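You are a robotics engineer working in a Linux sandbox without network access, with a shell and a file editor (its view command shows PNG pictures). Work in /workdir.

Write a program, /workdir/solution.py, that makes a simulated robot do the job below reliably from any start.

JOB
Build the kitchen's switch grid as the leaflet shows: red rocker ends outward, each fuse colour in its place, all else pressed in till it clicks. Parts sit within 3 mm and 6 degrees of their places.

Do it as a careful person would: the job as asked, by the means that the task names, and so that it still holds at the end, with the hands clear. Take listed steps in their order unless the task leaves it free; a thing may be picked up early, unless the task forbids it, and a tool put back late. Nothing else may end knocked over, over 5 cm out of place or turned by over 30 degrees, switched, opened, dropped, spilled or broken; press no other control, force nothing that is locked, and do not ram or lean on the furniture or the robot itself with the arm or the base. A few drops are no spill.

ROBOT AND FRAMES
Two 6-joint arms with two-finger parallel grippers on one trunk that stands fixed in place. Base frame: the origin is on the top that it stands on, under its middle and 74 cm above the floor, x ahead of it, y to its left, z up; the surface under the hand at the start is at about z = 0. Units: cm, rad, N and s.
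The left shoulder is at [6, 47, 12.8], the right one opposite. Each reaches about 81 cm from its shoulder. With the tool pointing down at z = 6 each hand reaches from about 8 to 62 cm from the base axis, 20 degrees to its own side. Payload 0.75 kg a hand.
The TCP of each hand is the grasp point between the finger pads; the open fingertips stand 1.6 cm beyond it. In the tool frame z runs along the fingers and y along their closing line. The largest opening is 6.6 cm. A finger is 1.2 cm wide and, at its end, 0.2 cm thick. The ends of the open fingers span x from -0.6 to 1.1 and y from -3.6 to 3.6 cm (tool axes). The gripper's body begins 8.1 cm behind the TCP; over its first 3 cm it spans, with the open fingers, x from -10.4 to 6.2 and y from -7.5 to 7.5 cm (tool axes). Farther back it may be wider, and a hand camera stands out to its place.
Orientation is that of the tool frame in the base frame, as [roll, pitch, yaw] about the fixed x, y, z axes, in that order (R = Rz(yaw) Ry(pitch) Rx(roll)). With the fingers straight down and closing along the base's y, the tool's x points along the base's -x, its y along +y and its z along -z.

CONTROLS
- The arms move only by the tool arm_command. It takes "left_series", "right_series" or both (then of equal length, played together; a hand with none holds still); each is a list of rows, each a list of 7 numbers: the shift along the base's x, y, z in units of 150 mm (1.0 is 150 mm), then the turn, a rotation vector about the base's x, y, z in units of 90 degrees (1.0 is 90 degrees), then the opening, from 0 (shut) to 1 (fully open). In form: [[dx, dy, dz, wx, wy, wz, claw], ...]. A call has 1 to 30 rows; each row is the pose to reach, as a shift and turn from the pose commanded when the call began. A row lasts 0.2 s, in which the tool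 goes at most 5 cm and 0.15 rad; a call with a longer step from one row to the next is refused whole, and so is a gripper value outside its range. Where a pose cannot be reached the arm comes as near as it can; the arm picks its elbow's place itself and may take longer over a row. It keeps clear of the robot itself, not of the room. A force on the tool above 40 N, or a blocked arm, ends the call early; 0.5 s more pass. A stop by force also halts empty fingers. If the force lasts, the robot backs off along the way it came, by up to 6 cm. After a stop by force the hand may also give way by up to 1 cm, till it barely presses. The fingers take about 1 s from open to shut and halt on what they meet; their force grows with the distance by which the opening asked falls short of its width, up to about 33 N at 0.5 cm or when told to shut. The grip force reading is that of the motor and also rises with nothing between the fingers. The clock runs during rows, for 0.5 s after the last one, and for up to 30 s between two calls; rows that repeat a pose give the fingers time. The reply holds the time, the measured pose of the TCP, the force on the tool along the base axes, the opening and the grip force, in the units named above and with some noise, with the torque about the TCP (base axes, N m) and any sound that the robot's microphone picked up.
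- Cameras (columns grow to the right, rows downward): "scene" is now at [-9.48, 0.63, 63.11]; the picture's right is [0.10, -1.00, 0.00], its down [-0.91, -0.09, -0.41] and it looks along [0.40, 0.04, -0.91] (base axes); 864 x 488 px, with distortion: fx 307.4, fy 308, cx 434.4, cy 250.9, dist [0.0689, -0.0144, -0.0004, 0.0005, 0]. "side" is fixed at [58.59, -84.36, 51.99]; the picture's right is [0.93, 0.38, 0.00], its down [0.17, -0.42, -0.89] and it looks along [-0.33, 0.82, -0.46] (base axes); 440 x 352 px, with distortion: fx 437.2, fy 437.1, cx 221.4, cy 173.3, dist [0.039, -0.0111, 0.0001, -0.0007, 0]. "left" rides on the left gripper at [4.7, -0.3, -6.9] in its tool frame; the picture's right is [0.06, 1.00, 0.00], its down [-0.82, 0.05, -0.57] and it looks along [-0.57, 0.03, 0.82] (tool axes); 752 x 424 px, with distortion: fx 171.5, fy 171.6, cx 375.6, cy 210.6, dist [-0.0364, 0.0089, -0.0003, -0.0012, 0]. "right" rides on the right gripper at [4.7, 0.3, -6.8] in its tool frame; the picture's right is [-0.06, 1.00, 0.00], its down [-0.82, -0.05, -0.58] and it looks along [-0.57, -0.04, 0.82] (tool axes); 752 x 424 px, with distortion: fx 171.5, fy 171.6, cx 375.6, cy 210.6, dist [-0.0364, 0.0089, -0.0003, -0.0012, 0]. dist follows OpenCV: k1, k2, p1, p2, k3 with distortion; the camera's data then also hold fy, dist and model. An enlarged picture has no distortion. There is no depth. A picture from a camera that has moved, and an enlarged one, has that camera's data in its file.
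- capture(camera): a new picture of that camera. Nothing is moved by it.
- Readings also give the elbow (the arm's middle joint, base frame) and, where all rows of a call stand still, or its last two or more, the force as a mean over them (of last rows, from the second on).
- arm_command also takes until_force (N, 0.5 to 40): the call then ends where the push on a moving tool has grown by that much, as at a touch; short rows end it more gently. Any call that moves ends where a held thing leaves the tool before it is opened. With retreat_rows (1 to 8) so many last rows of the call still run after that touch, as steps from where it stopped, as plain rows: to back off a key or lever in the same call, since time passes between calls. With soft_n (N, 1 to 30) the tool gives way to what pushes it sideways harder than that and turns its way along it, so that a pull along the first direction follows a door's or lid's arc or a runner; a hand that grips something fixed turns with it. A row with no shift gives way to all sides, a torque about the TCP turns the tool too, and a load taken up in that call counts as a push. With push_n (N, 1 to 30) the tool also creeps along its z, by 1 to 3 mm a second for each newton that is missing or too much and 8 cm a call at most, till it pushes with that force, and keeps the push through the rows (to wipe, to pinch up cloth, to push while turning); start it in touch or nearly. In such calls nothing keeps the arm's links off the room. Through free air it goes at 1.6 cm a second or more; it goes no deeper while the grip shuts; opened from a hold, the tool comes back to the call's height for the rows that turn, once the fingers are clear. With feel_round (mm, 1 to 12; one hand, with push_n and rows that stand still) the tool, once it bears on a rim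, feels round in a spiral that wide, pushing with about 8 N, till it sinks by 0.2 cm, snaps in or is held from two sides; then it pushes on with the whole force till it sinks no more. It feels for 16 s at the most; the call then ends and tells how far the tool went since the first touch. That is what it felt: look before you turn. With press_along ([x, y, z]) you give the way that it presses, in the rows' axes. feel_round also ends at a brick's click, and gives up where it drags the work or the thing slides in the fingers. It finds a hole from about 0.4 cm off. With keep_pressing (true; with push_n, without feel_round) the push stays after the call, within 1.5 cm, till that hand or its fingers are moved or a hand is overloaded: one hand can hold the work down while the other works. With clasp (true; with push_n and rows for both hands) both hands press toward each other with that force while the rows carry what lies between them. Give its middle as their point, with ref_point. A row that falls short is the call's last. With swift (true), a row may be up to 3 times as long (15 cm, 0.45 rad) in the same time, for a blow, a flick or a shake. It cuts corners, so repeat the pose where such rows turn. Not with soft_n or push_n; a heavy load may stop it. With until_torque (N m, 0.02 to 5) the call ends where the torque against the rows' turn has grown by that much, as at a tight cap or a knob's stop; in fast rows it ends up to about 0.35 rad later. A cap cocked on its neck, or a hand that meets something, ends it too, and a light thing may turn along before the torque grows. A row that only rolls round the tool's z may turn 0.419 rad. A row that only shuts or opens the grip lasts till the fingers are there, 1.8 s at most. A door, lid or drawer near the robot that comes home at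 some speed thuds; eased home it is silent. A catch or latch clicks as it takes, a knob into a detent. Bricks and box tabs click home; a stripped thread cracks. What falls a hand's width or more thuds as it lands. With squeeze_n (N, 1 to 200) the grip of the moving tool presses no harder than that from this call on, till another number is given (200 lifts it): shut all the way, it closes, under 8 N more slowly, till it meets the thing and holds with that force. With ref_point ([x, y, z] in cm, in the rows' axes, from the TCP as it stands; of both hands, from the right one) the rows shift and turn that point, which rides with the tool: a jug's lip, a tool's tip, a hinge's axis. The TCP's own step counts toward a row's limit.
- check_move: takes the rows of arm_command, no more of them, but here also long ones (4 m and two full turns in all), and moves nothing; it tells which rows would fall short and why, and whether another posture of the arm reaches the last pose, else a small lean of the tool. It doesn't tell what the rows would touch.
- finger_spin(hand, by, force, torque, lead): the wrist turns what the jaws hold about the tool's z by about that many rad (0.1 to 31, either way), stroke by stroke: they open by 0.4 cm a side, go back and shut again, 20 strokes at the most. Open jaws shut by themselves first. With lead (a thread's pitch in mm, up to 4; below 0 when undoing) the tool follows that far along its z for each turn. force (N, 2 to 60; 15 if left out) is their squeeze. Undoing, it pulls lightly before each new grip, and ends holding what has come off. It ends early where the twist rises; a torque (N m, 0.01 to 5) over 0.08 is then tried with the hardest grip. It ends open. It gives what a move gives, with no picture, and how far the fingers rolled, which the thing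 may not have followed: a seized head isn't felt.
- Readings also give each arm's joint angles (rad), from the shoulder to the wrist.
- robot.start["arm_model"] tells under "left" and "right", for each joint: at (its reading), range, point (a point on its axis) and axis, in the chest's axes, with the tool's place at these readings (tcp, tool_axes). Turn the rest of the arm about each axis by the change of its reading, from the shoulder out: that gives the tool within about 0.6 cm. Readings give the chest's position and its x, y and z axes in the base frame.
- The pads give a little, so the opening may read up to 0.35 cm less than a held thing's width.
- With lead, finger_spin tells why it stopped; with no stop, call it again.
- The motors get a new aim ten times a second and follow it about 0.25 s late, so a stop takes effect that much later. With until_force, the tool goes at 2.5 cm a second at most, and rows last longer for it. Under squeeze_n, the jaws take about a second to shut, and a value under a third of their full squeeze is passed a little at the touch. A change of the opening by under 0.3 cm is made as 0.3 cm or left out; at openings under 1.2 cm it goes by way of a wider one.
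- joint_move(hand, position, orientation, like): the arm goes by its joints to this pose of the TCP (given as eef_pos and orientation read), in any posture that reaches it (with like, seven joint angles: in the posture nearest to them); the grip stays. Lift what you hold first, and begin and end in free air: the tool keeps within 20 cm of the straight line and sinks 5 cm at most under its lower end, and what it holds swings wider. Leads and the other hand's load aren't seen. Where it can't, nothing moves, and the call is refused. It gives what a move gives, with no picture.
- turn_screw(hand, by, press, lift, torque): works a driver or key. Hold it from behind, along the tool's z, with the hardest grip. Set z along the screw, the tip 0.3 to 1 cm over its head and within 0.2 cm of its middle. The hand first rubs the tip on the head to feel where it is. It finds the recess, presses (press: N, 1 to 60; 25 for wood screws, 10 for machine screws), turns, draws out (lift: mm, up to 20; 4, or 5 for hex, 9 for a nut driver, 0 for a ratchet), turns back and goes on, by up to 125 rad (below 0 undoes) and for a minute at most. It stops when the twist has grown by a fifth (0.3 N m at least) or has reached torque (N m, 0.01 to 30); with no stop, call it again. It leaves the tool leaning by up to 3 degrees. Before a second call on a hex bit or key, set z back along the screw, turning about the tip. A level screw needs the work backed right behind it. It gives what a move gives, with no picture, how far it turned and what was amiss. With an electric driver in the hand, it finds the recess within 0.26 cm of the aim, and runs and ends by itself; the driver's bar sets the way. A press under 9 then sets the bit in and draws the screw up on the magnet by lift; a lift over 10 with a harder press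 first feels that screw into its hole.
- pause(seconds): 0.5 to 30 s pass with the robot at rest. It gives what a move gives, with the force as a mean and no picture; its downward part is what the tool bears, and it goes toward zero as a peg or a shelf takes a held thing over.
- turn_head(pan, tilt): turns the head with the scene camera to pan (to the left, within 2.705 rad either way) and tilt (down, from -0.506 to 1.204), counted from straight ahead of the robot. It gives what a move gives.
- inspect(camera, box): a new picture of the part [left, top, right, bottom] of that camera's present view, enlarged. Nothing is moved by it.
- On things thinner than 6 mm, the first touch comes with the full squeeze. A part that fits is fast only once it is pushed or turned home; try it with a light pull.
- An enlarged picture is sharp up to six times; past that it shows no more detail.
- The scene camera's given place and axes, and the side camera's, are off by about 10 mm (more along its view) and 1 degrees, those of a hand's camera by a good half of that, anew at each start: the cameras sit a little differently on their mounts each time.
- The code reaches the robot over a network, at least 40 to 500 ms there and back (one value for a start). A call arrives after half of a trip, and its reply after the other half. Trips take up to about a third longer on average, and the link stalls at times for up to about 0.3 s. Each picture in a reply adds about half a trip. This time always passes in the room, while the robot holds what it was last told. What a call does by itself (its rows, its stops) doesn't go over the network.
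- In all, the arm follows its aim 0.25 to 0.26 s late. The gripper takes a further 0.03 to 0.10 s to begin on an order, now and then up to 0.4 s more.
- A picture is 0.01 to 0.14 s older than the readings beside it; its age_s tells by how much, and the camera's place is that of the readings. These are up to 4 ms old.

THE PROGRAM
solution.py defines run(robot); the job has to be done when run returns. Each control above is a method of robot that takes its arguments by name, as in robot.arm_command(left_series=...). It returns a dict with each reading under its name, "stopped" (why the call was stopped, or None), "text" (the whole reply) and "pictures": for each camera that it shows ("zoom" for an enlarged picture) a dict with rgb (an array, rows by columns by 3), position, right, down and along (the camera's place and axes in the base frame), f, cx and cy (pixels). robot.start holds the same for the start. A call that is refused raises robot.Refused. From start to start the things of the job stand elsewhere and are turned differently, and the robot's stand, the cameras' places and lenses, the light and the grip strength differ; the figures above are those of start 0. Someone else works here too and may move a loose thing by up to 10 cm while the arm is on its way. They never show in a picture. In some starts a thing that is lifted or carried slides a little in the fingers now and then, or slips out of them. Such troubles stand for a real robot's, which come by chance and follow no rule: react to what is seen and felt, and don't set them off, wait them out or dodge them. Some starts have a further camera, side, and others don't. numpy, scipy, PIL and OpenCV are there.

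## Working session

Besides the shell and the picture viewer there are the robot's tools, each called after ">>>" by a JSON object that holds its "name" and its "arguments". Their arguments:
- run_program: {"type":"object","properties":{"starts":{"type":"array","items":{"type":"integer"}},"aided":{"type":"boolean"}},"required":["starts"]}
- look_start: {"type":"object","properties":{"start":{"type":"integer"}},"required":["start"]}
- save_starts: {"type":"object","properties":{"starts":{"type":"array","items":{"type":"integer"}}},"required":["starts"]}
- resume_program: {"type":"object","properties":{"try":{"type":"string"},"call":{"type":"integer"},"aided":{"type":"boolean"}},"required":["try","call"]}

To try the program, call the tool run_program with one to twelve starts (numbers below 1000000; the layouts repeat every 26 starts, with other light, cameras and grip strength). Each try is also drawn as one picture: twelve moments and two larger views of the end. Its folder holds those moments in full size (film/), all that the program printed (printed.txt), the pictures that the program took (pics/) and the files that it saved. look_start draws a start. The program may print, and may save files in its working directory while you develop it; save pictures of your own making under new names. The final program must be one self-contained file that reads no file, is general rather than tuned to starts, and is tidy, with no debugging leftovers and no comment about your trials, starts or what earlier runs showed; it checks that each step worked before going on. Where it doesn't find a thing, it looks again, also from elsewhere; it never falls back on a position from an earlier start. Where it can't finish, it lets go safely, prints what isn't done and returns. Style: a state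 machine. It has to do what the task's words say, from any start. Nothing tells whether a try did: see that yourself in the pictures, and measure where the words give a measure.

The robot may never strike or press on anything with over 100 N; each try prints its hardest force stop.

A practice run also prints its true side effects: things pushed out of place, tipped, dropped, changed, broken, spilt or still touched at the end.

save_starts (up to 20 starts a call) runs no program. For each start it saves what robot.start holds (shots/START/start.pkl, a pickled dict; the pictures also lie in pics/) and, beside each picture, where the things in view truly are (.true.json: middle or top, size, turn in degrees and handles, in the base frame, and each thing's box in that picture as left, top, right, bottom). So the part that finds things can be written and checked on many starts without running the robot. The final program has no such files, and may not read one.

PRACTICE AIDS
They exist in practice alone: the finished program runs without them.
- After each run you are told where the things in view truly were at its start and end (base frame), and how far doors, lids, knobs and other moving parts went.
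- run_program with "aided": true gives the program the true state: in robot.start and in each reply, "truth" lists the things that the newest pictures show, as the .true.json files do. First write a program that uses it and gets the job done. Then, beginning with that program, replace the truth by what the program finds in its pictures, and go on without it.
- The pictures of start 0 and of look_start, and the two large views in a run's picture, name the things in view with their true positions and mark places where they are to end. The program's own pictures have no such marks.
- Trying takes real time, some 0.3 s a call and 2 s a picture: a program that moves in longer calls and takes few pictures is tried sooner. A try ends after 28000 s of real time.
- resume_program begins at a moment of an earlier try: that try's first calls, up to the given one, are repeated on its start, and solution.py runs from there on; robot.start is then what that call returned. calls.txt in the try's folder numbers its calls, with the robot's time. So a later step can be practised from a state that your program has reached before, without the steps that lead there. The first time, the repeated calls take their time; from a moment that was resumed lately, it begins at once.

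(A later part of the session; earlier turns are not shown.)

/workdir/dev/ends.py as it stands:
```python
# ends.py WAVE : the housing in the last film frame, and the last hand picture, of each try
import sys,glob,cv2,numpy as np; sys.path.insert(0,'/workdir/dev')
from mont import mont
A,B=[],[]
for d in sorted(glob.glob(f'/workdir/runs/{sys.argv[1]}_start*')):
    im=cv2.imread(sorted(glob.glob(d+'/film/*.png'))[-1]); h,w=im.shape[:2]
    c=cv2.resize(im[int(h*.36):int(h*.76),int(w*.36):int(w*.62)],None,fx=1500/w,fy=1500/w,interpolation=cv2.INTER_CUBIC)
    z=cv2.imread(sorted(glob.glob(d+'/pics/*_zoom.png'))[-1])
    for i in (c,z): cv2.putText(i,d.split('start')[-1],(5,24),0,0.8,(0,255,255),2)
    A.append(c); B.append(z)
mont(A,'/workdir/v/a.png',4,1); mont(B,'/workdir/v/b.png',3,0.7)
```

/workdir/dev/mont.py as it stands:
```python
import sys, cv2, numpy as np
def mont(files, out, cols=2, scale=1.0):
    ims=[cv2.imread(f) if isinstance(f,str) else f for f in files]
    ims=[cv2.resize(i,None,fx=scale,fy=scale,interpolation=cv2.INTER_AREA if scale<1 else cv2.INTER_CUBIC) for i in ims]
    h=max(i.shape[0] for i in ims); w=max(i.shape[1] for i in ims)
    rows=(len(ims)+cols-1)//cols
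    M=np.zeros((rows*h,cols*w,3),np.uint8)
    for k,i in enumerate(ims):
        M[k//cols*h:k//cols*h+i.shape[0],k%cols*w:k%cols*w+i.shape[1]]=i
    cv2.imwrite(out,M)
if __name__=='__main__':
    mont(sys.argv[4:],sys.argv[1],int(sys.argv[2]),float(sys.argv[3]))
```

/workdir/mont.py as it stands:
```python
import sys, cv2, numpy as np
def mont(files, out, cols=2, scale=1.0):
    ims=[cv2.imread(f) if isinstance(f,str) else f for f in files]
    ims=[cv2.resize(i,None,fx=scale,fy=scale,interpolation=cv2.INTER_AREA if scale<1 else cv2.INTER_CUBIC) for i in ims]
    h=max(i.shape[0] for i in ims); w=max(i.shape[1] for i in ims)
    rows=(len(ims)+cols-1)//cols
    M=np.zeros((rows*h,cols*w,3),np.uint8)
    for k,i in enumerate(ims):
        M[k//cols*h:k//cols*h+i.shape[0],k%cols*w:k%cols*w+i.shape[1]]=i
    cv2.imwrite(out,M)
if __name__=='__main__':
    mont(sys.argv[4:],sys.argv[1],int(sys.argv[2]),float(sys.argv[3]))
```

>>> {"name": "run_program", "arguments": {"starts": [180,181,182,183,184,185,186,187,188,189,190,191], "aided": false}}

```text
start 180: the program ran to its end; ended at 787 s after 453 calls; force stops 0; side effects: none; picture: runs/031_start180/film.png
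truly, at the start (base frame, cm): switch housing middle [36.7, 8.3, 3.4], turned -91.0 degrees; fuse carrier middle [23.6, -1.4, 0.6], turned 45.0 degrees; fuse carrier middle [15.1, -18.2, 0.6], turned -176.0 degrees; fuse carrier middle [35.3, -2.9, 0.6], turned -105.0 degrees; fuse carrier middle [28.3, -2.6, 0.6], turned -101.0 degrees; cable grommet middle [41.3, 44.8, 2.0], turned -70.0 degrees; cable grommet middle [29.9, 23.9, 2.0], turned 114.0 degrees; grid frame middle [40.5, 34.5, 2.5], turned -90.0 degrees; switch module middle [24.8, 25.6, 2.4], turned 148.0 degrees; fuse holder middle [29.4, -9.4, 3.0], turned -90.0 degrees; switch module middle [20.0, 35.2, 2.1], turned -173.0 degrees; fuse holder middle [17.1, -27.8, 1.8], turned -170.0 degrees; switch module middle [21.5, 45.7, 2.4], turned 90.0 degrees; fuse holder middle [29.4, -20.2, 3.0], turned -90.0 degrees; switch module middle [35.9, 21.5, 2.0], turned -71.0 degrees; fuse holder middle [29.4, -25.6, 3.0], turned -90.0 degrees
truly, at the end (base frame, cm): switch housing middle [36.6, 8.4, 3.4], turned -91.0 degrees; fuse carrier middle [33.5, 7.0, 6.8], turned 90.0 degrees; fuse carrier middle [33.5, 9.8, 6.8], turned 90.0 degrees; fuse carrier middle [33.5, 12.6, 6.8], turned -90.0 degrees; fuse carrier middle [33.5, 4.2, 6.8], turned -90.0 degrees; cable grommet middle [36.6, 5.0, 2.2], turned -147.0 degrees; cable grommet middle [36.7, 11.8, 2.2], turned 99.0 degrees; grid frame middle [36.6, 8.4, 6.0], turned -90.0 degrees; switch module middle [39.7, 9.8, 6.0], turned -90.0 degrees; fuse holder middle [33.5, 7.0, 5.8], turned -90.0 degrees; switch module middle [39.7, 4.2, 6.0], turned -91.0 degrees; fuse holder middle [33.5, 4.2, 5.8], turned 89.0 degrees; switch module middle [39.8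, 12.6, 6.0], turned -91.0 degrees; fuse holder middle [33.5, 9.8, 5.8], turned -90.0 degrees; switch module middle [39.7, 7.0, 6.0], turned -90.0 degrees; fuse holder middle [33.6, 12.6, 5.8], turned 89.0 degrees
the switch grid is built

start 181: the program ran to its end; ended at 1215 s after 644 calls; force stops 0; side effects: none; picture: runs/031_start181/film.png
truly, at the start (base frame, cm): switch housing middle [28.8, -5.6, 3.4], turned -179.0 degrees; fuse carrier middle [30.3, -33.7, 3.0], turned 40.0 degrees; fuse carrier middle [31.2, -18.0, 0.6], turned -140.0 degrees; fuse carrier middle [21.1, -43.9, 3.0], turned 102.0 degrees; fuse carrier middle [22.0, -17.7, 0.6], turned -58.0 degrees; cable grommet middle [45.2, 7.1, 1.2], turned -16.0 degrees; cable grommet middle [38.1, 29.2, 2.0], turned 7.0 degrees; grid frame middle [40.5, 19.5, 2.5], turned -90.0 degrees; switch module middle [33.3, 32.3, 2.0], turned 97.0 degrees; fuse holder middle [29.2, -24.6, 3.0], turned -91.0 degrees; switch module middle [26.8, 19.8, 2.4], turned 16.0 degrees; fuse holder middle [29.1, -30.0, 3.0], turned -91.0 degrees; switch module middle [21.2, 8.0, 2.3], turned -128.0 degrees; fuse holder middle [38.3, -19.4, 1.7], turned 89.0 degrees; switch module middle [20.0, 24.9, 2.1], turned -171.0 degrees; fuse holder middle [29.1, -43.0, 2.4], turned 55.0 degrees
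truly, at the end (base frame, cm): switch housing middle [28.6, -5.6, 3.4], turned -178.0 degrees; fuse carrier middle [32.6, -2.4, 6.8], turned 2.0 degrees; fuse carrier middle [29.8, -2.5, 6.8], turned -178.0 degrees; fuse carrier middle [27.1, -2.6, 6.8], turned -178.0 degrees; fuse carrier middle [24.2, -2.7, 6.8], turned -178.0 degrees; cable grommet middle [32.0, -5.5, 2.2], turned -105.0 degrees; cable grommet middle [25.2, -5.7, 2.2], turned 41.0 degrees; grid frame middle [28.6, -5.6, 6.0], turned -178.0 degrees; switch module middle [24.5, -8.9, 6.0], turned -178.0 degrees; fuse holder middle [32.6, -2.3, 5.8], turned -178.0 degrees; switch module middle [32.9, -8.5, 6.0], turned -178.0 degrees; fuse holder middle [29.8, -2.4, 5.8], turned -178.0 degrees; switch module middle [27.3, -8.7, 6.0], turned -177.0 degrees; fuse holder middle [24.2, -2.7, 5.8], turned -178.0 degrees; switch module middle [30.1, -8.6, 6.0], turned -177.0 degrees; fuse holder middle [27.0, -2.6, 5.8], turned -178.0 degrees
look_closer: the switch is not where it was
look_closer: the brown fuse is not where it was
the switch grid is built

start 182: the program ran to its end; ended at 635 s after 450 calls; force stops 0; side effects: none; picture: runs/031_start182/film.png
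truly, at the start (base frame, cm): switch housing middle [25.8, -1.3, 3.4], turned 114.0 degrees; fuse carrier middle [42.9, -37.5, 3.0], turned 156.0 degrees; fuse carrier middle [47.6, -16.1, 3.0], turned 25.0 degrees; fuse carrier middle [24.6, -14.0, 0.9], turned -180.0 degrees; fuse carrier middle [16.3, -28.3, 0.6], turned -70.0 degrees; cable grommet middle [27.5, 26.1, 2.0], turned -87.0 degrees; cable grommet middle [18.9, 20.4, 1.3], turned -88.0 degrees; grid frame middle [39.3, 26.7, 2.5], turned -86.0 degrees; switch module middle [28.1, 36.1, 2.4], turned -21.0 degrees; fuse holder middle [27.5, -14.6, 1.8], turned 90.0 degrees; switch module middle [45.3, 13.8, 1.9], turned -98.0 degrees; fuse holder middle [29.4, -24.8, 3.0], turned -90.0 degrees; switch module middle [21.3, 36.9, 2.4], turned -25.0 degrees; fuse holder middle [27.4, -29.5, 2.4], turned -96.0 degrees; switch module middle [25.8, 20.2, 2.4], turned 5.0 degrees; fuse holder middle [29.7, -40.5, 1.8], turned -90.0 degrees
truly, at the end (base frame, cm): switch housing middle [25.8, -1.3, 3.4], turned 114.0 degrees; fuse carrier middle [28.0, 1.3, 6.8], turned -67.0 degrees; fuse carrier middle [29.2, -1.4, 6.8], turned 114.0 degrees; fuse carrier middle [30.2, -3.8, 6.8], turned 114.0 degrees; fuse carrier middle [26.9, 3.8, 6.8], turned -66.0 degrees; cable grommet middle [24.4, 1.8, 2.2], turned -106.0 degrees; cable grommet middle [27.1, -4.4, 2.2], turned 57.0 degrees; grid frame middle [25.8, -1.3, 6.0], turned 114.0 degrees; switch module middle [23.5, -3.8, 6.0], turned 114.0 degrees; fuse holder middle [30.3, -3.9, 5.8], turned -66.0 degrees; switch module middle [21.2, 1.3, 6.0], turned 114.0 degrees; fuse holder middle [28.0, 1.2, 5.8], turned -67.0 degrees; switch module middle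 [24.7, -6.4, 6.0], turned 114.0 degrees; fuse holder middle [29.2, -1.3, 5.8], turned -66.0 degrees; switch module middle [22.4, -1.2, 6.0], turned 114.0 degrees; fuse holder middle [26.9, 3.8, 5.8], turned -66.0 degrees
the switch grid is built

start 183: the program ran to its end; ended at 610 s after 439 calls; force stops 0; side effects: none; picture: runs/031_start183/film.png
truly, at the start (base frame, cm): switch housing middle [27.8, 8.1, 3.4], turned -1.0 degrees; fuse carrier middle [31.5, -33.0, 0.6], turned 123.0 degrees; fuse carrier middle [41.9, -6.6, 3.0], turned 115.0 degrees; fuse carrier middle [16.1, -25.8, 0.6], turned -94.0 degrees; fuse carrier middle [21.1, -5.0, 1.8], turned -179.0 degrees; cable grommet middle [38.8, 44.7, 2.0], turned -72.0 degrees; cable grommet middle [42.7, 19.0, 0.8], turned 140.0 degrees; grid frame middle [40.1, 34.5, 2.5], turned -90.0 degrees; switch module middle [24.1, 45.7, 2.4], turned -16.0 degrees; fuse holder middle [29.4, -9.4, 3.0], turned -90.0 degrees; switch module middle [35.2, 20.7, 1.2], turned -85.0 degrees; fuse holder middle [29.4, -14.8, 3.0], turned -90.0 degrees; switch module middle [26.4, 33.7, 2.4], turned 16.0 degrees; fuse holder middle [29.4, -20.2, 3.0], turned -90.0 degrees; switch module middle [19.3, 23.3, 2.0], turned 180.0 degrees; fuse holder middle [29.4, -25.6, 3.0], turned -90.0 degrees
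truly, at the end (base frame, cm): switch housing middle [27.7, 8.1, 3.4], turned -1.0 degrees; fuse carrier middle [23.5, 5.0, 6.8], turned 179.0 degrees; fuse carrier middle [26.3, 5.0, 6.8], turned -1.0 degrees; fuse carrier middle [29.1, 5.0, 6.8], turned -180.0 degrees; fuse carrier middle [31.9, 5.0, 6.8], turned 180.0 degrees; cable grommet middle [24.3, 8.1, 2.2], turned -89.0 degrees; cable grommet middle [31.1, 8.1, 2.2], turned -4.0 degrees; grid frame middle [27.7, 8.1, 6.0], turned 0.0 degrees; switch module middle [26.3, 11.2, 6.0], turned 0.0 degrees; fuse holder middle [31.9, 5.0, 5.8], turned 0.0 degrees; switch module middle [23.5, 11.2, 6.0], turned -1.0 degrees; fuse holder middle [29.1, 5.0, 5.8], turned 179.0 degrees; switch module middle [31.9, 11.2, 6.0], turned 0.0 degrees; fuse holder middle [23.5, 5.0, 5.8], turned 179.0 degrees; switch module middle [29.1, 11.2, 6.0], turned 0.0 degrees; fuse holder middle [26.3, 5.0, 5.8], turned 179.0 degrees
the switch grid is built

start 184: the program ran to its end; ended at 622 s after 475 calls; force stops 1, the hardest at 47 N; side effects: none; picture: runs/031_start184/film.png
truly, at the start (base frame, cm): switch housing middle [26.0, -1.0, 3.4], turned 63.0 degrees; fuse carrier middle [23.3, -16.1, 3.0], turned 37.0 degrees; fuse carrier middle [15.6, -26.4, 0.6], turned 26.0 degrees; fuse carrier middle [21.1, -37.8, 3.0], turned -53.0 degrees; fuse carrier middle [26.1, -33.7, 3.0], turned -160.0 degrees; cable grommet middle [37.7, 35.5, 2.0], turned -151.0 degrees; cable grommet middle [28.8, 27.3, 2.0], turned 106.0 degrees; grid frame middle [40.5, 24.5, 2.5], turned -90.0 degrees; switch module middle [21.6, 15.2, 2.4], turned 58.0 degrees; fuse holder middle [35.3, -40.2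, 2.0], turned -99.0 degrees; switch module middle [41.6, 11.3, 1.6], turned -94.0 degrees; fuse holder middle [29.4, -24.8, 3.0], turned -90.0 degrees; switch module middle [19.9, 34.7, 2.0], turned 173.0 degrees; fuse holder middle [34.4, -16.5, 2.4], turned 90.0 degrees; switch module middle [28.0, 37.5, 2.0], turned 100.0 degrees; fuse holder middle [28.7, -42.0, 1.8], turned -107.0 degrees
truly, at the end (base frame, cm): switch housing middle [25.9, -1.4, 3.4], turned 62.0 degrees; fuse carrier middle [26.6, -6.6, 6.8], turned 62.0 degrees; fuse carrier middle [27.9, -4.1, 6.8], turned -118.0 degrees; fuse carrier middle [29.3, -1.7, 6.8], turned 62.0 degrees; fuse carrier middle [30.5, 0.8, 6.8], turned -118.0 degrees; cable grommet middle [27.5, 1.6, 2.2], turned 122.0 degrees; cable grommet middle [24.3, -4.4, 2.2], turned 48.0 degrees; grid frame middle [25.9, -1.4, 6.0], turned 62.0 degrees; switch module middle [23.8, 1.3, 6.0], turned 62.0 degrees; fuse holder middle [29.2, -1.6, 5.8], turned -118.0 degrees; switch module middle [21.2, -3.7, 6.0], turned 62.0 degrees; fuse holder middle [26.6, -6.6, 5.8], turned -118.0 degrees; switch module middle [22.5, -1.2, 6.0], turned 62.0 degrees; fuse holder middle [30.6, 0.9, 5.8], turned -118.0 degrees; switch module middle [25.1, 3.8, 6.0], turned 62.0 degrees; fuse holder middle [27.9, -4.1, 5.8], turned -118.0 degrees
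grasp: the right arm was hindered: stopped in row 1 (right hand): the force on the tool passed its limit at 47 N (the readings are from after the stop); the commanded pose is now the measured one
the switch grid is built

start 185: the program ran to its end; ended at 564 s after 398 calls; force stops 0; side effects: none; picture: runs/031_start185/film.png
truly, at the start (base frame, cm): switch housing middle [32.9, -1.5, 3.4], turned 179.0 degrees; fuse carrier middle [24.0, -16.6, 3.0], turned 69.0 degrees; fuse carrier middle [15.0, -25.8, 1.8], turned -50.0 degrees; fuse carrier middle [25.5, -22.1, 3.0], turned -150.0 degrees; fuse carrier middle [38.2, -13.8, 0.6], turned -126.0 degrees; cable grommet middle [37.4, 35.6, 2.0], turned -155.0 degrees; cable grommet middle [30.9, 36.2, 2.0], turned -153.0 degrees; grid frame middle [36.3, 25.0, 2.5], turned -90.0 degrees; switch module middle [17.3, 35.6, 2.4], turned 90.0 degrees; fuse holder middle [15.5, -15.1, 1.8], turned 117.0 degrees; switch module middle [30.5, 10.7, 2.0], turned -86.0 degrees; fuse holder middle [31.5, -16.1, 2.4], turned 176.0 degrees; switch module middle [19.7, 29.4, 2.4], turned 114.0 degrees; fuse holder middle [24.4, -30.2, 3.0], turned -90.0 degrees; switch module middle [22.7, 14.8, 2.4], turned -73.0 degrees; fuse holder middle [28.5, -40.8, 1.9], turned -102.0 degrees
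truly, at the end (base frame, cm): switch housing middle [32.8, -1.5, 3.4], turned 179.0 degrees; fuse carrier middle [37.0, 1.5, 6.8], turned 0.0 degrees; fuse carrier middle [34.2, 1.5, 6.8], turned 180.0 degrees; fuse carrier middle [31.4, 1.6, 6.8], turned 179.0 degrees; fuse carrier middle [28.6, 1.7, 6.8], turned -1.0 degrees; cable grommet middle [29.4, -1.5, 2.2], turned -142.0 degrees; cable grommet middle [36.2, -1.5, 2.2], turned -139.0 degrees; grid frame middle [32.8, -1.5, 6.0], turned 179.0 degrees; switch module middle [37.0, -4.6, 6.0], turned 179.0 degrees; fuse holder middle [37.1, 1.6, 5.8], turned 179.0 degrees; switch module middle [28.6, -4.6, 6.0], turned 180.0 degrees; fuse holder middle [31.5, 1.6, 5.8], turned -1.0 degrees; switch module middle [34.2, -4.6, 6.0], turned 180.0 degrees; fuse holder middle [28.7, 1.6, 5.8], turned 179.0 degrees; switch module middle [31.4, -4.5, 6.0], turned 180.0 degrees; fuse holder middle [34.3, 1.6, 5.8], turned 0.0 degrees
the switch grid is built

start 186: the program ran to its end; ended at 589 s after 457 calls; force stops 0; side effects: none; picture: runs/031_start186/film.png
truly, at the start (base frame, cm): switch housing middle [31.3, 3.3, 3.4], turned -87.0 degrees; fuse carrier middle [16.4, -11.3, 3.0], turned -141.0 degrees; fuse carrier middle [24.6, -39.3, 0.6], turned 132.0 degrees; fuse carrier middle [12.0, -28.4, 0.6], turned 56.0 degrees; fuse carrier middle [33.3, -32.4, 3.0], turned -151.0 degrees; cable grommet middle [15.0, 21.0, 1.3], turned 94.0 degrees; cable grommet middle [20.6, 32.9, 2.0], turned -22.0 degrees; grid frame middle [35.8, 30.5, 2.5], turned -93.0 degrees; switch module middle [19.4, 39.2, 2.4], turned 159.0 degrees; fuse holder middle [33.0, -9.6, 1.9], turned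 80.0 degrees; switch module middle [33.3, 41.8, 2.4], turned -149.0 degrees; fuse holder middle [15.6, -35.6, 1.8], turned -151.0 degrees; switch module middle [29.8, 17.7, 1.9], turned -82.0 degrees; fuse holder middle [23.4, -27.2, 2.4], turned 35.0 degrees; switch module middle [27.2, 41.9, 2.4], turned -167.0 degrees; fuse holder middle [23.1, -12.4, 2.4], turned 172.0 degrees
truly, at the end (base frame, cm): switch housing middle [31.3, 3.4, 3.4], turned -87.0 degrees; fuse carrier middle [28.2, 1.8, 6.8], turned 93.0 degrees; fuse carrier middle [28.1, 4.7, 6.8], turned -87.0 degrees; fuse carrier middle [28.0, 7.5, 6.8], turned -87.0 degrees; fuse carrier middle [28.4, -1.0, 6.8], turned -87.0 degrees; cable grommet middle [31.4, 0.0, 2.2], turned 157.0 degrees; cable grommet middle [31.1, 6.8, 2.2], turned -34.0 degrees; grid frame middle [31.3, 3.4, 6.0], turned -87.0 degrees; switch module middle [34.4, 2.1, 6.0], turned -87.0 degrees; fuse holder middle [28.1, 4.6, 5.8], turned -87.0 degrees; switch module middle [34.1, 7.7, 6.0], turned -87.0 degrees; fuse holder middle [28.0, 7.4, 5.8], turned -87.0 degrees; switch module middle [34.6, -0.7, 6.0], turned -87.0 degrees; fuse holder middle [28.4, -1.0, 5.8], turned -87.0 degrees; switch module middle [34.3, 4.9, 6.0], turned -87.0 degrees; fuse holder middle [28.2, 1.8, 5.8], turned -87.0 degrees
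the switch grid is built

start 187: the program ran to its end; ended at 663 s after 423 calls; force stops 0; side effects: none; picture: runs/031_start187/film.png
truly, at the start (base frame, cm): switch housing middle [28.8, 4.1, 3.4], turned -92.0 degrees; fuse carrier middle [23.1, -25.5, 3.0], turned -169.0 degrees; fuse carrier middle [14.9, -18.3, 1.8], turned 27.0 degrees; fuse carrier middle [29.5, -33.4, 3.0], turned 2.0 degrees; fuse carrier middle [11.2, -21.9, 0.6], turned -6.0 degrees; cable grommet middle [17.5, 19.1, 2.0], turned 44.0 degrees; cable grommet middle [16.8, 24.2, 2.0], turned 52.0 degrees; grid frame middle [34.6, 28.8, 2.5], turned -89.0 degrees; switch module middle [20.3, 30.4, 2.4], turned 94.0 degrees; fuse holder middle [24.4, -14.4, 3.0], turned -90.0 degrees; switch module middle [33.7, 41.6, 2.0], turned 82.0 degrees; fuse holder middle [14.1, -29.0, 1.7], turned -177.0 degrees; switch module middle [34.8, 18.1, 2.4], turned 63.0 degrees; fuse holder middle [33.6, -9.2, 1.8], turned 106.0 degrees; switch module middle [23.5, 20.4, 3.2], turned -89.0 degrees; fuse holder middle [22.8, -31.2, 2.4], turned 156.0 degrees
truly, at the end (base frame, cm): switch housing middle [28.6, 4.3, 3.4], turned -92.0 degrees; fuse carrier middle [25.6, 8.5, 6.8], turned -93.0 degrees; fuse carrier middle [25.5, 5.7, 6.8], turned 87.0 degrees; fuse carrier middle [25.4, 2.9, 6.8], turned 87.0 degrees; fuse carrier middle [25.3, 0.2, 6.8], turned -92.0 degrees; cable grommet middle [28.7, 7.7, 2.2], turned 56.0 degrees; cable grommet middle [28.4, 0.9, 2.2], turned 33.0 degrees; grid frame middle [28.6, 4.3, 6.0], turned -92.0 degrees; switch module middle [31.8, 5.6, 6.0], turned -92.0 degrees; fuse holder middle [25.4, 3.0, 5.8], turned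 -92.0 degrees; switch module middle [31.5, -0.1, 6.0], turned -92.0 degrees; fuse holder middle [25.5, 5.8, 5.8], turned -93.0 degrees; switch module middle [31.9, 8.3, 6.0], turned -92.0 degrees; fuse holder middle [25.7, 8.6, 5.8], turned -92.0 degrees; switch module middle [31.7, 2.7, 6.0], turned -92.0 degrees; fuse holder middle [25.3, 0.2, 5.8], turned -92.0 degrees
look_closer: the switch is not where it was
the switch grid is built

start 188: the program ran to its end; ended at 518 s after 410 calls; force stops 0; side effects: none; picture: runs/031_start188/film.png
truly, at the start (base frame, cm): switch housing middle [35.5, -1.8, 3.4], turned 108.0 degrees; fuse carrier middle [23.2, -40.0, 1.8], turned -46.0 degrees; fuse carrier middle [35.0, -16.3, 3.0], turned -73.0 degrees; fuse carrier middle [41.4, -38.5, 3.0], turned -143.0 degrees; fuse carrier middle [41.4, -16.6, 3.0], turned 33.0 degrees; cable grommet middle [32.3, 35.0, 2.0], turned -94.0 degrees; cable grommet middle [40.8, 35.4, 2.0], turned 178.0 degrees; grid frame middle [40.5, 24.5, 2.5], turned -90.0 degrees; switch module middle [29.7, 28.3, 2.4], turned -41.0 degrees; fuse holder middle [29.4, -19.4, 3.0], turned -90.0 degrees; switch module middle [20.5, 37.0, 1.9], turned 86.0 degrees; fuse holder middle [29.4, -24.8, 3.0], turned -90.0 degrees; switch module middle [22.7, 14.9, 2.4], turned 123.0 degrees; fuse holder middle [29.4, -30.2, 3.0], turned -90.0 degrees; switch module middle [35.7, 11.6, 1.8], turned -90.0 degrees; fuse holder middle [19.1, -24.1, 1.8], turned -148.0 degrees
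truly, at the end (base frame, cm): switch housing middle [35.4, -1.9, 3.4], turned 108.0 degrees; fuse carrier middle [38.0, 0.3, 6.8], turned 107.0 degrees; fuse carrier middle [38.8, -2.3, 6.8], turned 108.0 degrees; fuse carrier middle [39.6, -5.0, 6.8], turned -72.0 degrees; fuse carrier middle [37.1, 3.0, 6.8], turned 107.0 degrees; cable grommet middle [36.4, -5.1, 2.2], turned -137.0 degrees; cable grommet middle [34.4, 1.3, 2.2], turned 152.0 degrees; grid frame middle [35.4, -1.9, 6.0], turned 108.0 degrees; switch module middle [33.7, -6.8, 6.0], turned 107.0 degrees; fuse holder middle [39.6, -5.0, 5.8], turned -72.0 degrees; switch module middle [32.9, -4.2, 6.0], turned 107.0 degrees; fuse holder middle [38.0, 0.4, 5.8], turned -73.0 degrees; switch module middle [31.2, 1.2, 6.0], turned 108.0 degrees; fuse holder middle [38.8, -2.3, 5.8], turned -72.0 degrees; switch module middle [32.0, -1.5, 6.0], turned 108.0 degrees; fuse holder middle [37.1, 3.0, 5.8], turned -73.0 degrees
the switch grid is built

start 189: the program ran to its end; ended at 823 s after 558 calls; force stops 0; side effects: none; picture: runs/031_start189/film.png
truly, at the start (base frame, cm): switch housing middle [32.9, -1.8, 3.4], turned -91.0 degrees; fuse carrier middle [29.1, -26.4, 3.0], turned -7.0 degrees; fuse carrier middle [27.0, -17.4, 3.0], turned 14.0 degrees; fuse carrier middle [21.1, -34.9, 3.0], turned -38.0 degrees; fuse carrier middle [14.9, -28.5, 0.9], turned -111.0 degrees; cable grommet middle [39.2, 9.0, 0.8], turned 81.0 degrees; cable grommet middle [19.9, 19.0, 1.0], turned 7.0 degrees; grid frame middle [40.5, 24.5, 2.5], turned -90.0 degrees; switch module middle [27.4, 29.8, 2.4], turned -37.0 degrees; fuse holder middle [29.4, -22.1, 2.4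], turned 105.0 degrees; switch module middle [34.0, 10.7, 1.2], turned 102.0 degrees; fuse holder middle [36.3, -38.8, 2.4], turned 118.0 degrees; switch module middle [36.3, 37.7, 1.9], turned 65.0 degrees; fuse holder middle [29.0, -32.5, 2.4], turned 138.0 degrees; switch module middle [25.4, 19.7, 2.4], turned 88.0 degrees; fuse holder middle [36.0, -14.5, 2.0], turned 79.0 degrees
truly, at the end (base frame, cm): switch housing middle [33.0, -1.1, 3.4], turned -91.0 degrees; fuse carrier middle [29.9, 3.2, 6.8], turned -91.0 degrees; fuse carrier middle [29.9, 0.4, 6.8], turned 89.0 degrees; fuse carrier middle [29.8, -2.4, 6.8], turned -91.0 degrees; fuse carrier middle [29.8, -5.2, 6.8], turned 89.0 degrees; cable grommet middle [32.9, -4.5, 2.2], turned 170.0 degrees; cable grommet middle [33.0, 2.3, 2.2], turned 124.0 degrees; grid frame middle [33.0, -1.1, 6.0], turned -91.0 degrees; switch module middle [36.0, -2.5, 6.0], turned -91.0 degrees; fuse holder middle [29.8, -5.2, 5.8], turned -91.0 degrees; switch module middle [36.0, -5.3, 6.0], turned -91.0 degrees; fuse holder middle [29.9, 0.4, 5.8], turned -91.0 degrees; switch module middle [36.1, 3.1, 6.0], turned -91.0 degrees; fuse holder middle [29.9, -2.4, 5.8], turned -91.0 degrees; switch module middle [36.1, 0.3, 6.0], turned -91.0 degrees; fuse holder middle [29.9, 3.2, 5.8], turned -91.0 degrees
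look_closer: the switch is not where it was
the switch grid is built

start 190: the program ran to its end; ended at 501 s after 358 calls; force stops 0; side effects: none; picture: runs/031_start190/film.png
truly, at the start (base frame, cm): switch housing middle [29.7, 4.7, 3.4], turned -1.0 degrees; fuse carrier middle [22.5, -29.3, 3.0], turned 9.0 degrees; fuse carrier middle [16.1, -14.7, 3.0], turned -91.0 degrees; fuse carrier middle [31.9, -10.3, 1.8], turned 23.0 degrees; fuse carrier middle [20.0, -15.7, 3.0], turned 31.0 degrees; cable grommet middle [21.1, 36.8, 2.0], turned 79.0 degrees; cable grommet middle [22.2, 28.0, 2.0], turned -89.0 degrees; grid frame middle [35.5, 29.5, 2.5], turned -90.0 degrees; switch module middle [14.7, 28.0, 2.0], turned 170.0 degrees; fuse holder middle [20.8, -20.3, 2.4], turned -112.0 degrees; switch module middle [24.2, 32.2, 3.2], turned -90.0 degrees; fuse holder middle [31.7, -36.2, 1.7], turned -91.0 degrees; switch module middle [18.4, 20.6, 2.4], turned 31.0 degrees; fuse holder middle [21.6, -25.5, 3.0], turned -91.0 degrees; switch module middle [32.6, 42.6, 1.9], turned 72.0 degrees; fuse holder middle [23.7, -33.7, 2.4], turned -91.0 degrees
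truly, at the end (base frame, cm): switch housing middle [29.7, 4.6, 3.4], turned -1.0 degrees; fuse carrier middle [25.4, 1.6, 6.8], turned -1.0 degrees; fuse carrier middle [28.2, 1.5, 6.8], turned 179.0 degrees; fuse carrier middle [31.0, 1.5, 6.8], turned -1.0 degrees; fuse carrier middle [33.7, 1.4, 6.8], turned 179.0 degrees; cable grommet middle [33.1, 4.5, 2.2], turned -27.0 degrees; cable grommet middle [26.3, 4.7, 2.2], turned -45.0 degrees; grid frame middle [29.7, 4.6, 6.0], turned -1.0 degrees; switch module middle [28.3, 7.7, 6.0], turned -1.0 degrees; fuse holder middle [31.0, 1.5, 5.8], turned -1.0 degrees; switch module middle [33.9, 7.6, 6.0], turned -1.0 degrees; fuse holder middle [33.8, 1.4, 5.8], turned -1.0 degrees; switch module middle [31.1, 7.6, 6.0], turned -1.0 degrees; fuse holder middle [28.2, 1.5, 5.8], turned 179.0 degrees; switch module middle [25.5, 7.8, 6.0], turned -2.0 degrees; fuse holder middle [25.4, 1.6, 5.8], turned 178.0 degrees
the switch grid is built

start 191: the program ran to its end; ended at 704 s after 485 calls; force stops 0; side effects: none; picture: runs/031_start191/film.png
truly, at the start (base frame, cm): switch housing middle [31.6, 3.2, 3.4], turned -88.0 degrees; fuse carrier middle [47.5, -6.0, 0.6], turned 64.0 degrees; fuse carrier middle [25.6, -9.2, 0.6], turned -49.0 degrees; fuse carrier middle [32.3, -35.0, 1.8], turned 39.0 degrees; fuse carrier middle [24.7, -40.1, 0.6], turned 65.0 degrees; cable grommet middle [29.7, 26.4, 2.0], turned 124.0 degrees; cable grommet middle [26.0, 32.2, 2.0], turned 38.0 degrees; grid frame middle [40.5, 29.5, 2.5], turned -90.0 degrees; switch module middle [38.0, 43.7, 2.0], turned 95.0 degrees; fuse holder middle [30.5, -10.1, 2.1], turned 82.0 degrees;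 switch module middle [19.4, 17.8, 1.9], turned -136.0 degrees; fuse holder middle [29.4, -19.8, 3.0], turned -90.0 degrees; switch module middle [40.0, 16.5, 2.0], turned -101.0 degrees; fuse holder middle [29.4, -25.2, 3.0], turned -90.0 degrees; switch module middle [28.2, 16.4, 2.0], turned -109.0 degrees; fuse holder middle [36.1, -7.7, 1.8], turned 96.0 degrees
truly, at the end (base frame, cm): switch housing middle [31.5, 3.3, 3.4], turned -88.0 degrees; fuse carrier middle [28.2, 7.4, 6.8], turned 92.0 degrees; fuse carrier middle [28.4, 4.7, 6.8], turned -88.0 degrees; fuse carrier middle [28.5, 1.8, 6.8], turned 92.0 degrees; fuse carrier middle [28.6, -1.0, 6.8], turned -88.0 degrees; cable grommet middle [31.4, 6.7, 2.2], turned 111.0 degrees; cable grommet middle [31.7, -0.1, 2.2], turned 9.0 degrees; grid frame middle [31.5, 3.3, 6.0], turned -88.0 degrees; switch module middle [34.7, 2.0, 6.0], turned -88.0 degrees; fuse holder middle [28.3, 7.4, 5.8], turned -88.0 degrees; switch module middle [34.5, 7.6, 6.0], turned -88.0 degrees; fuse holder middle [28.5, 1.8, 5.8], turned -88.0 degrees; switch module middle [34.8, -0.8, 6.0], turned -88.0 degrees; fuse holder middle [28.6, -1.0, 5.8], turned -88.0 degrees; switch module middle [34.6, 4.8, 6.0], turned -88.0 degrees; fuse holder middle [28.4, 4.6, 5.8], turned 92.0 degrees
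line_up: the right arm was hindered: stopped in row 5 (right hand): the held thing left the tool; the commanded pose is now the measured one
line_up: the right arm was hindered: stopped in row 5 (right hand): the held thing left the tool; the commanded pose is now the measured one
the switch grid is built
```

```bash
cd /workdir; python dev/ends.py 031; cmp solution.py runs/031_start191/solution.py && echo same
```

```text
same
```

View /workdir/v/a.png

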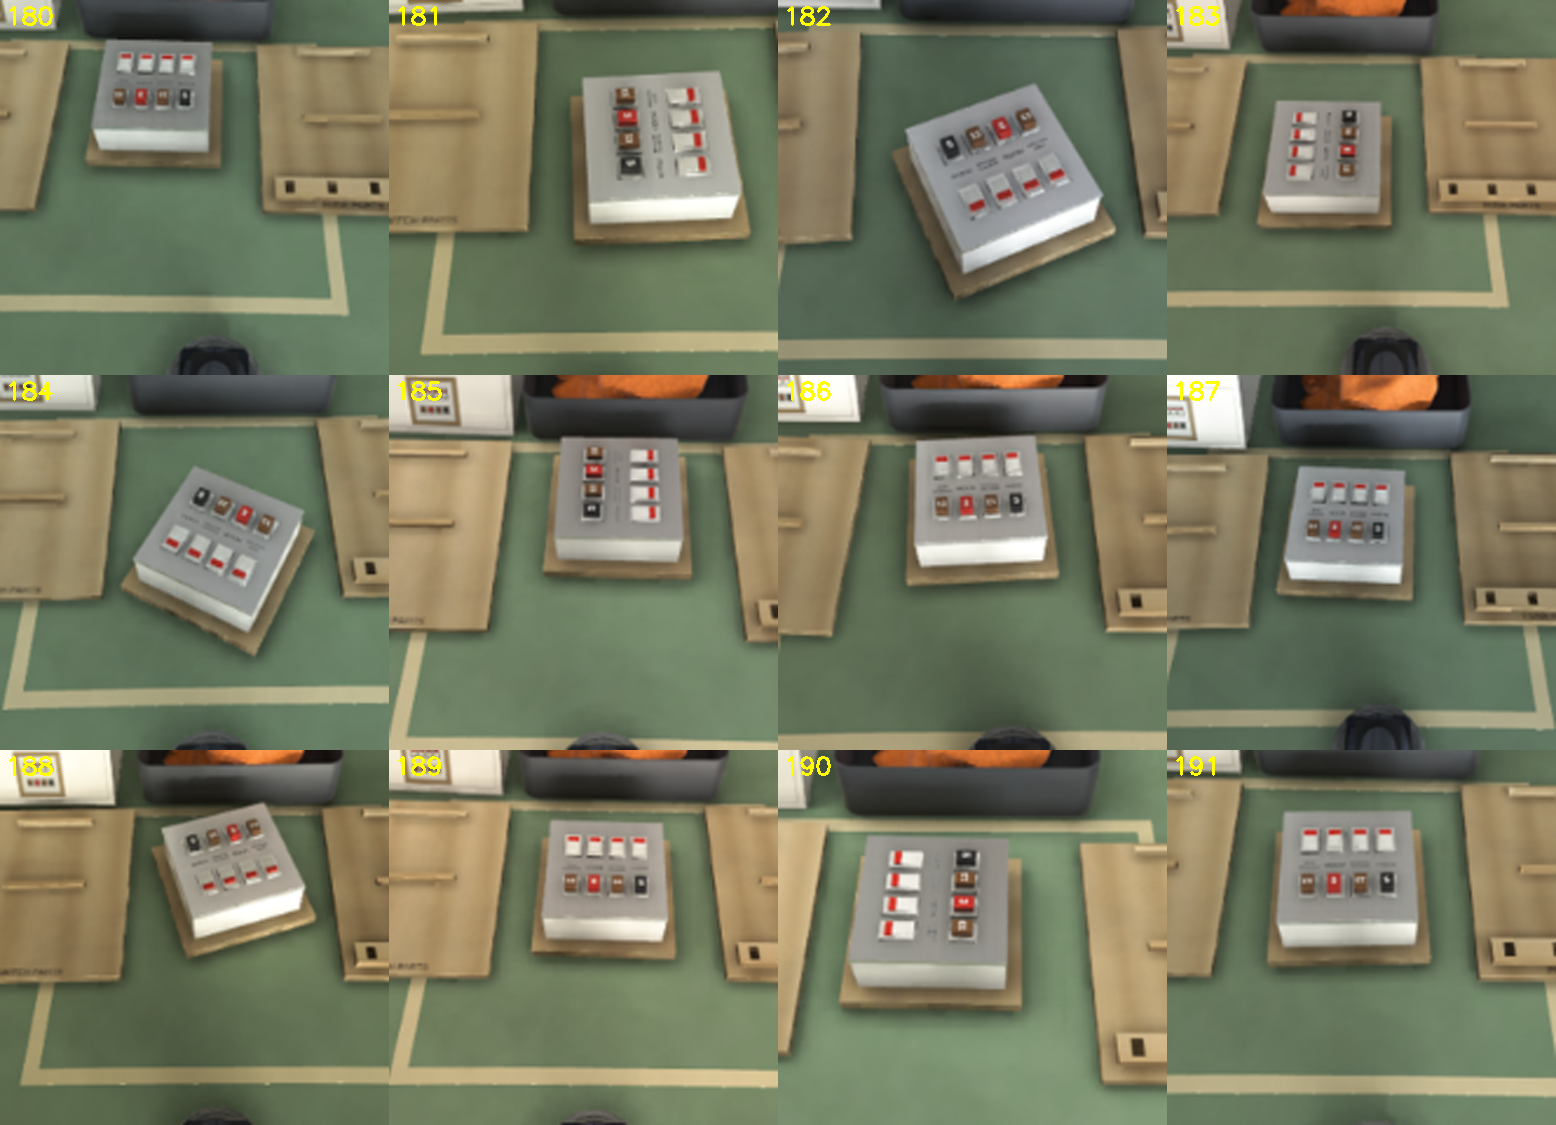

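View /workdir/v/b.png

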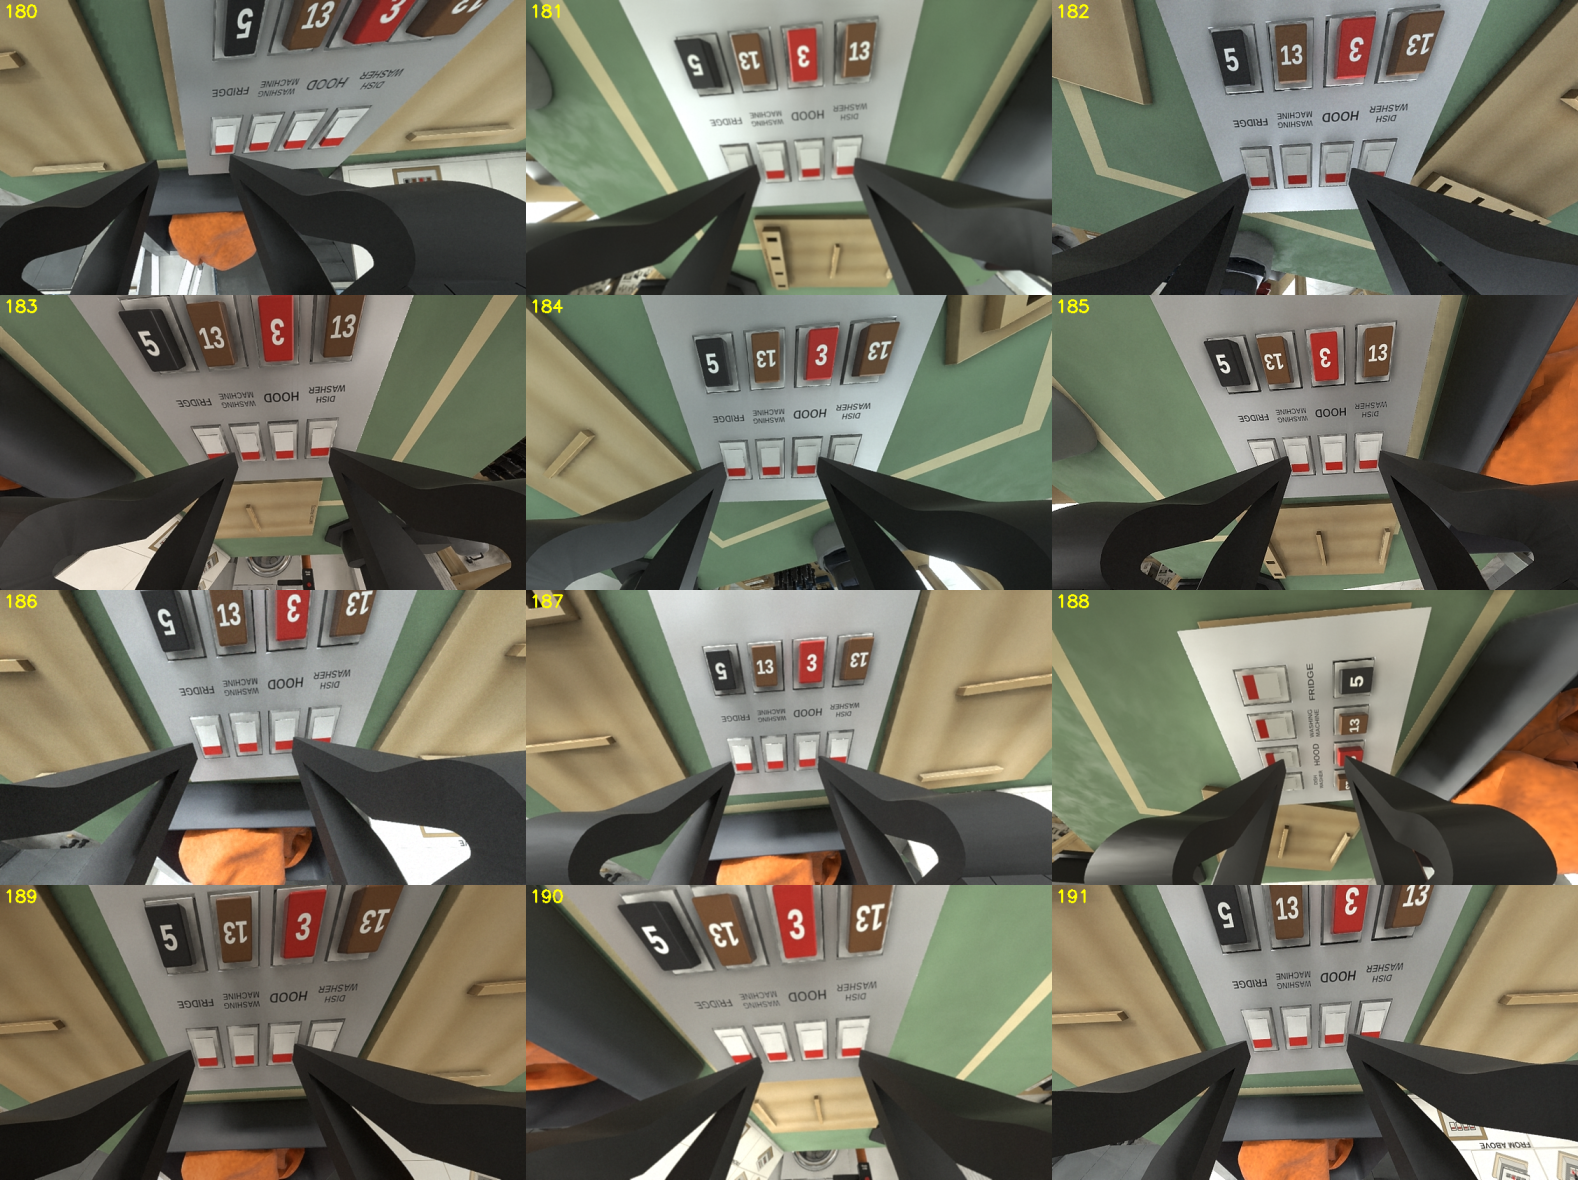

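```bash
cd /workdir; for d in runs/029_start* runs/030_start* runs/031_start*; do cmp -s solution.py $d/solution.py || echo "DIFFERENT $d"; grep -v "is built" $d/printed.txt | cut -c1-150 | sed "s|^|${d##*start}: |"; done; echo; grep -l "is built" runs/0{29,30,31}_start*/printed.txt | wc -l
```

```text
158: look_closer: the grommet is not where it was
158: line_up: the right arm was hindered: stopped in row 8 (right hand): the held thing left the tool; the commanded pose is now the measured one
163: line_up: the right arm was hindered: stopped in row 18 (right hand): the held thing left the tool; the commanded pose is now the measured one
165: look_closer: the grommet is not where it was
169: line_up: the left arm was hindered: stopped in row 5 (left hand): the held thing left the tool; the commanded pose is now the measured one
170: look_closer: the holder is not where it was
171: look_closer: the holder is not where it was
172: set_down: the right arm was hindered: stopped in row 1 (right hand): the held thing left the tool; the commanded pose is now the measured one
173: line_up: the housing is not where it was
174: look_closer: the switch is not where it was
175: line_up: the housing is not where it was
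176: look_closer: the switch is not where it was
177: set_down: the right arm was hindered: stopped in row 3 (right hand): the force on the tool passed its limit at 50 N (the readings are from after the s
178: look_closer: the switch is not where it was
179: look_closer: the switch is not where it was
181: look_closer: the switch is not where it was
181: look_closer: the brown fuse is not where it was
184: grasp: the right arm was hindered: stopped in row 1 (right hand): the force on the tool passed its limit at 47 N (the readings are from after the stop
187: look_closer: the switch is not where it was
189: look_closer: the switch is not where it was
191: line_up: the right arm was hindered: stopped in row 5 (right hand): the held thing left the tool; the commanded pose is now the measured one
191: line_up: the right arm was hindered: stopped in row 5 (right hand): the held thing left the tool; the commanded pose is now the measured one

36
```

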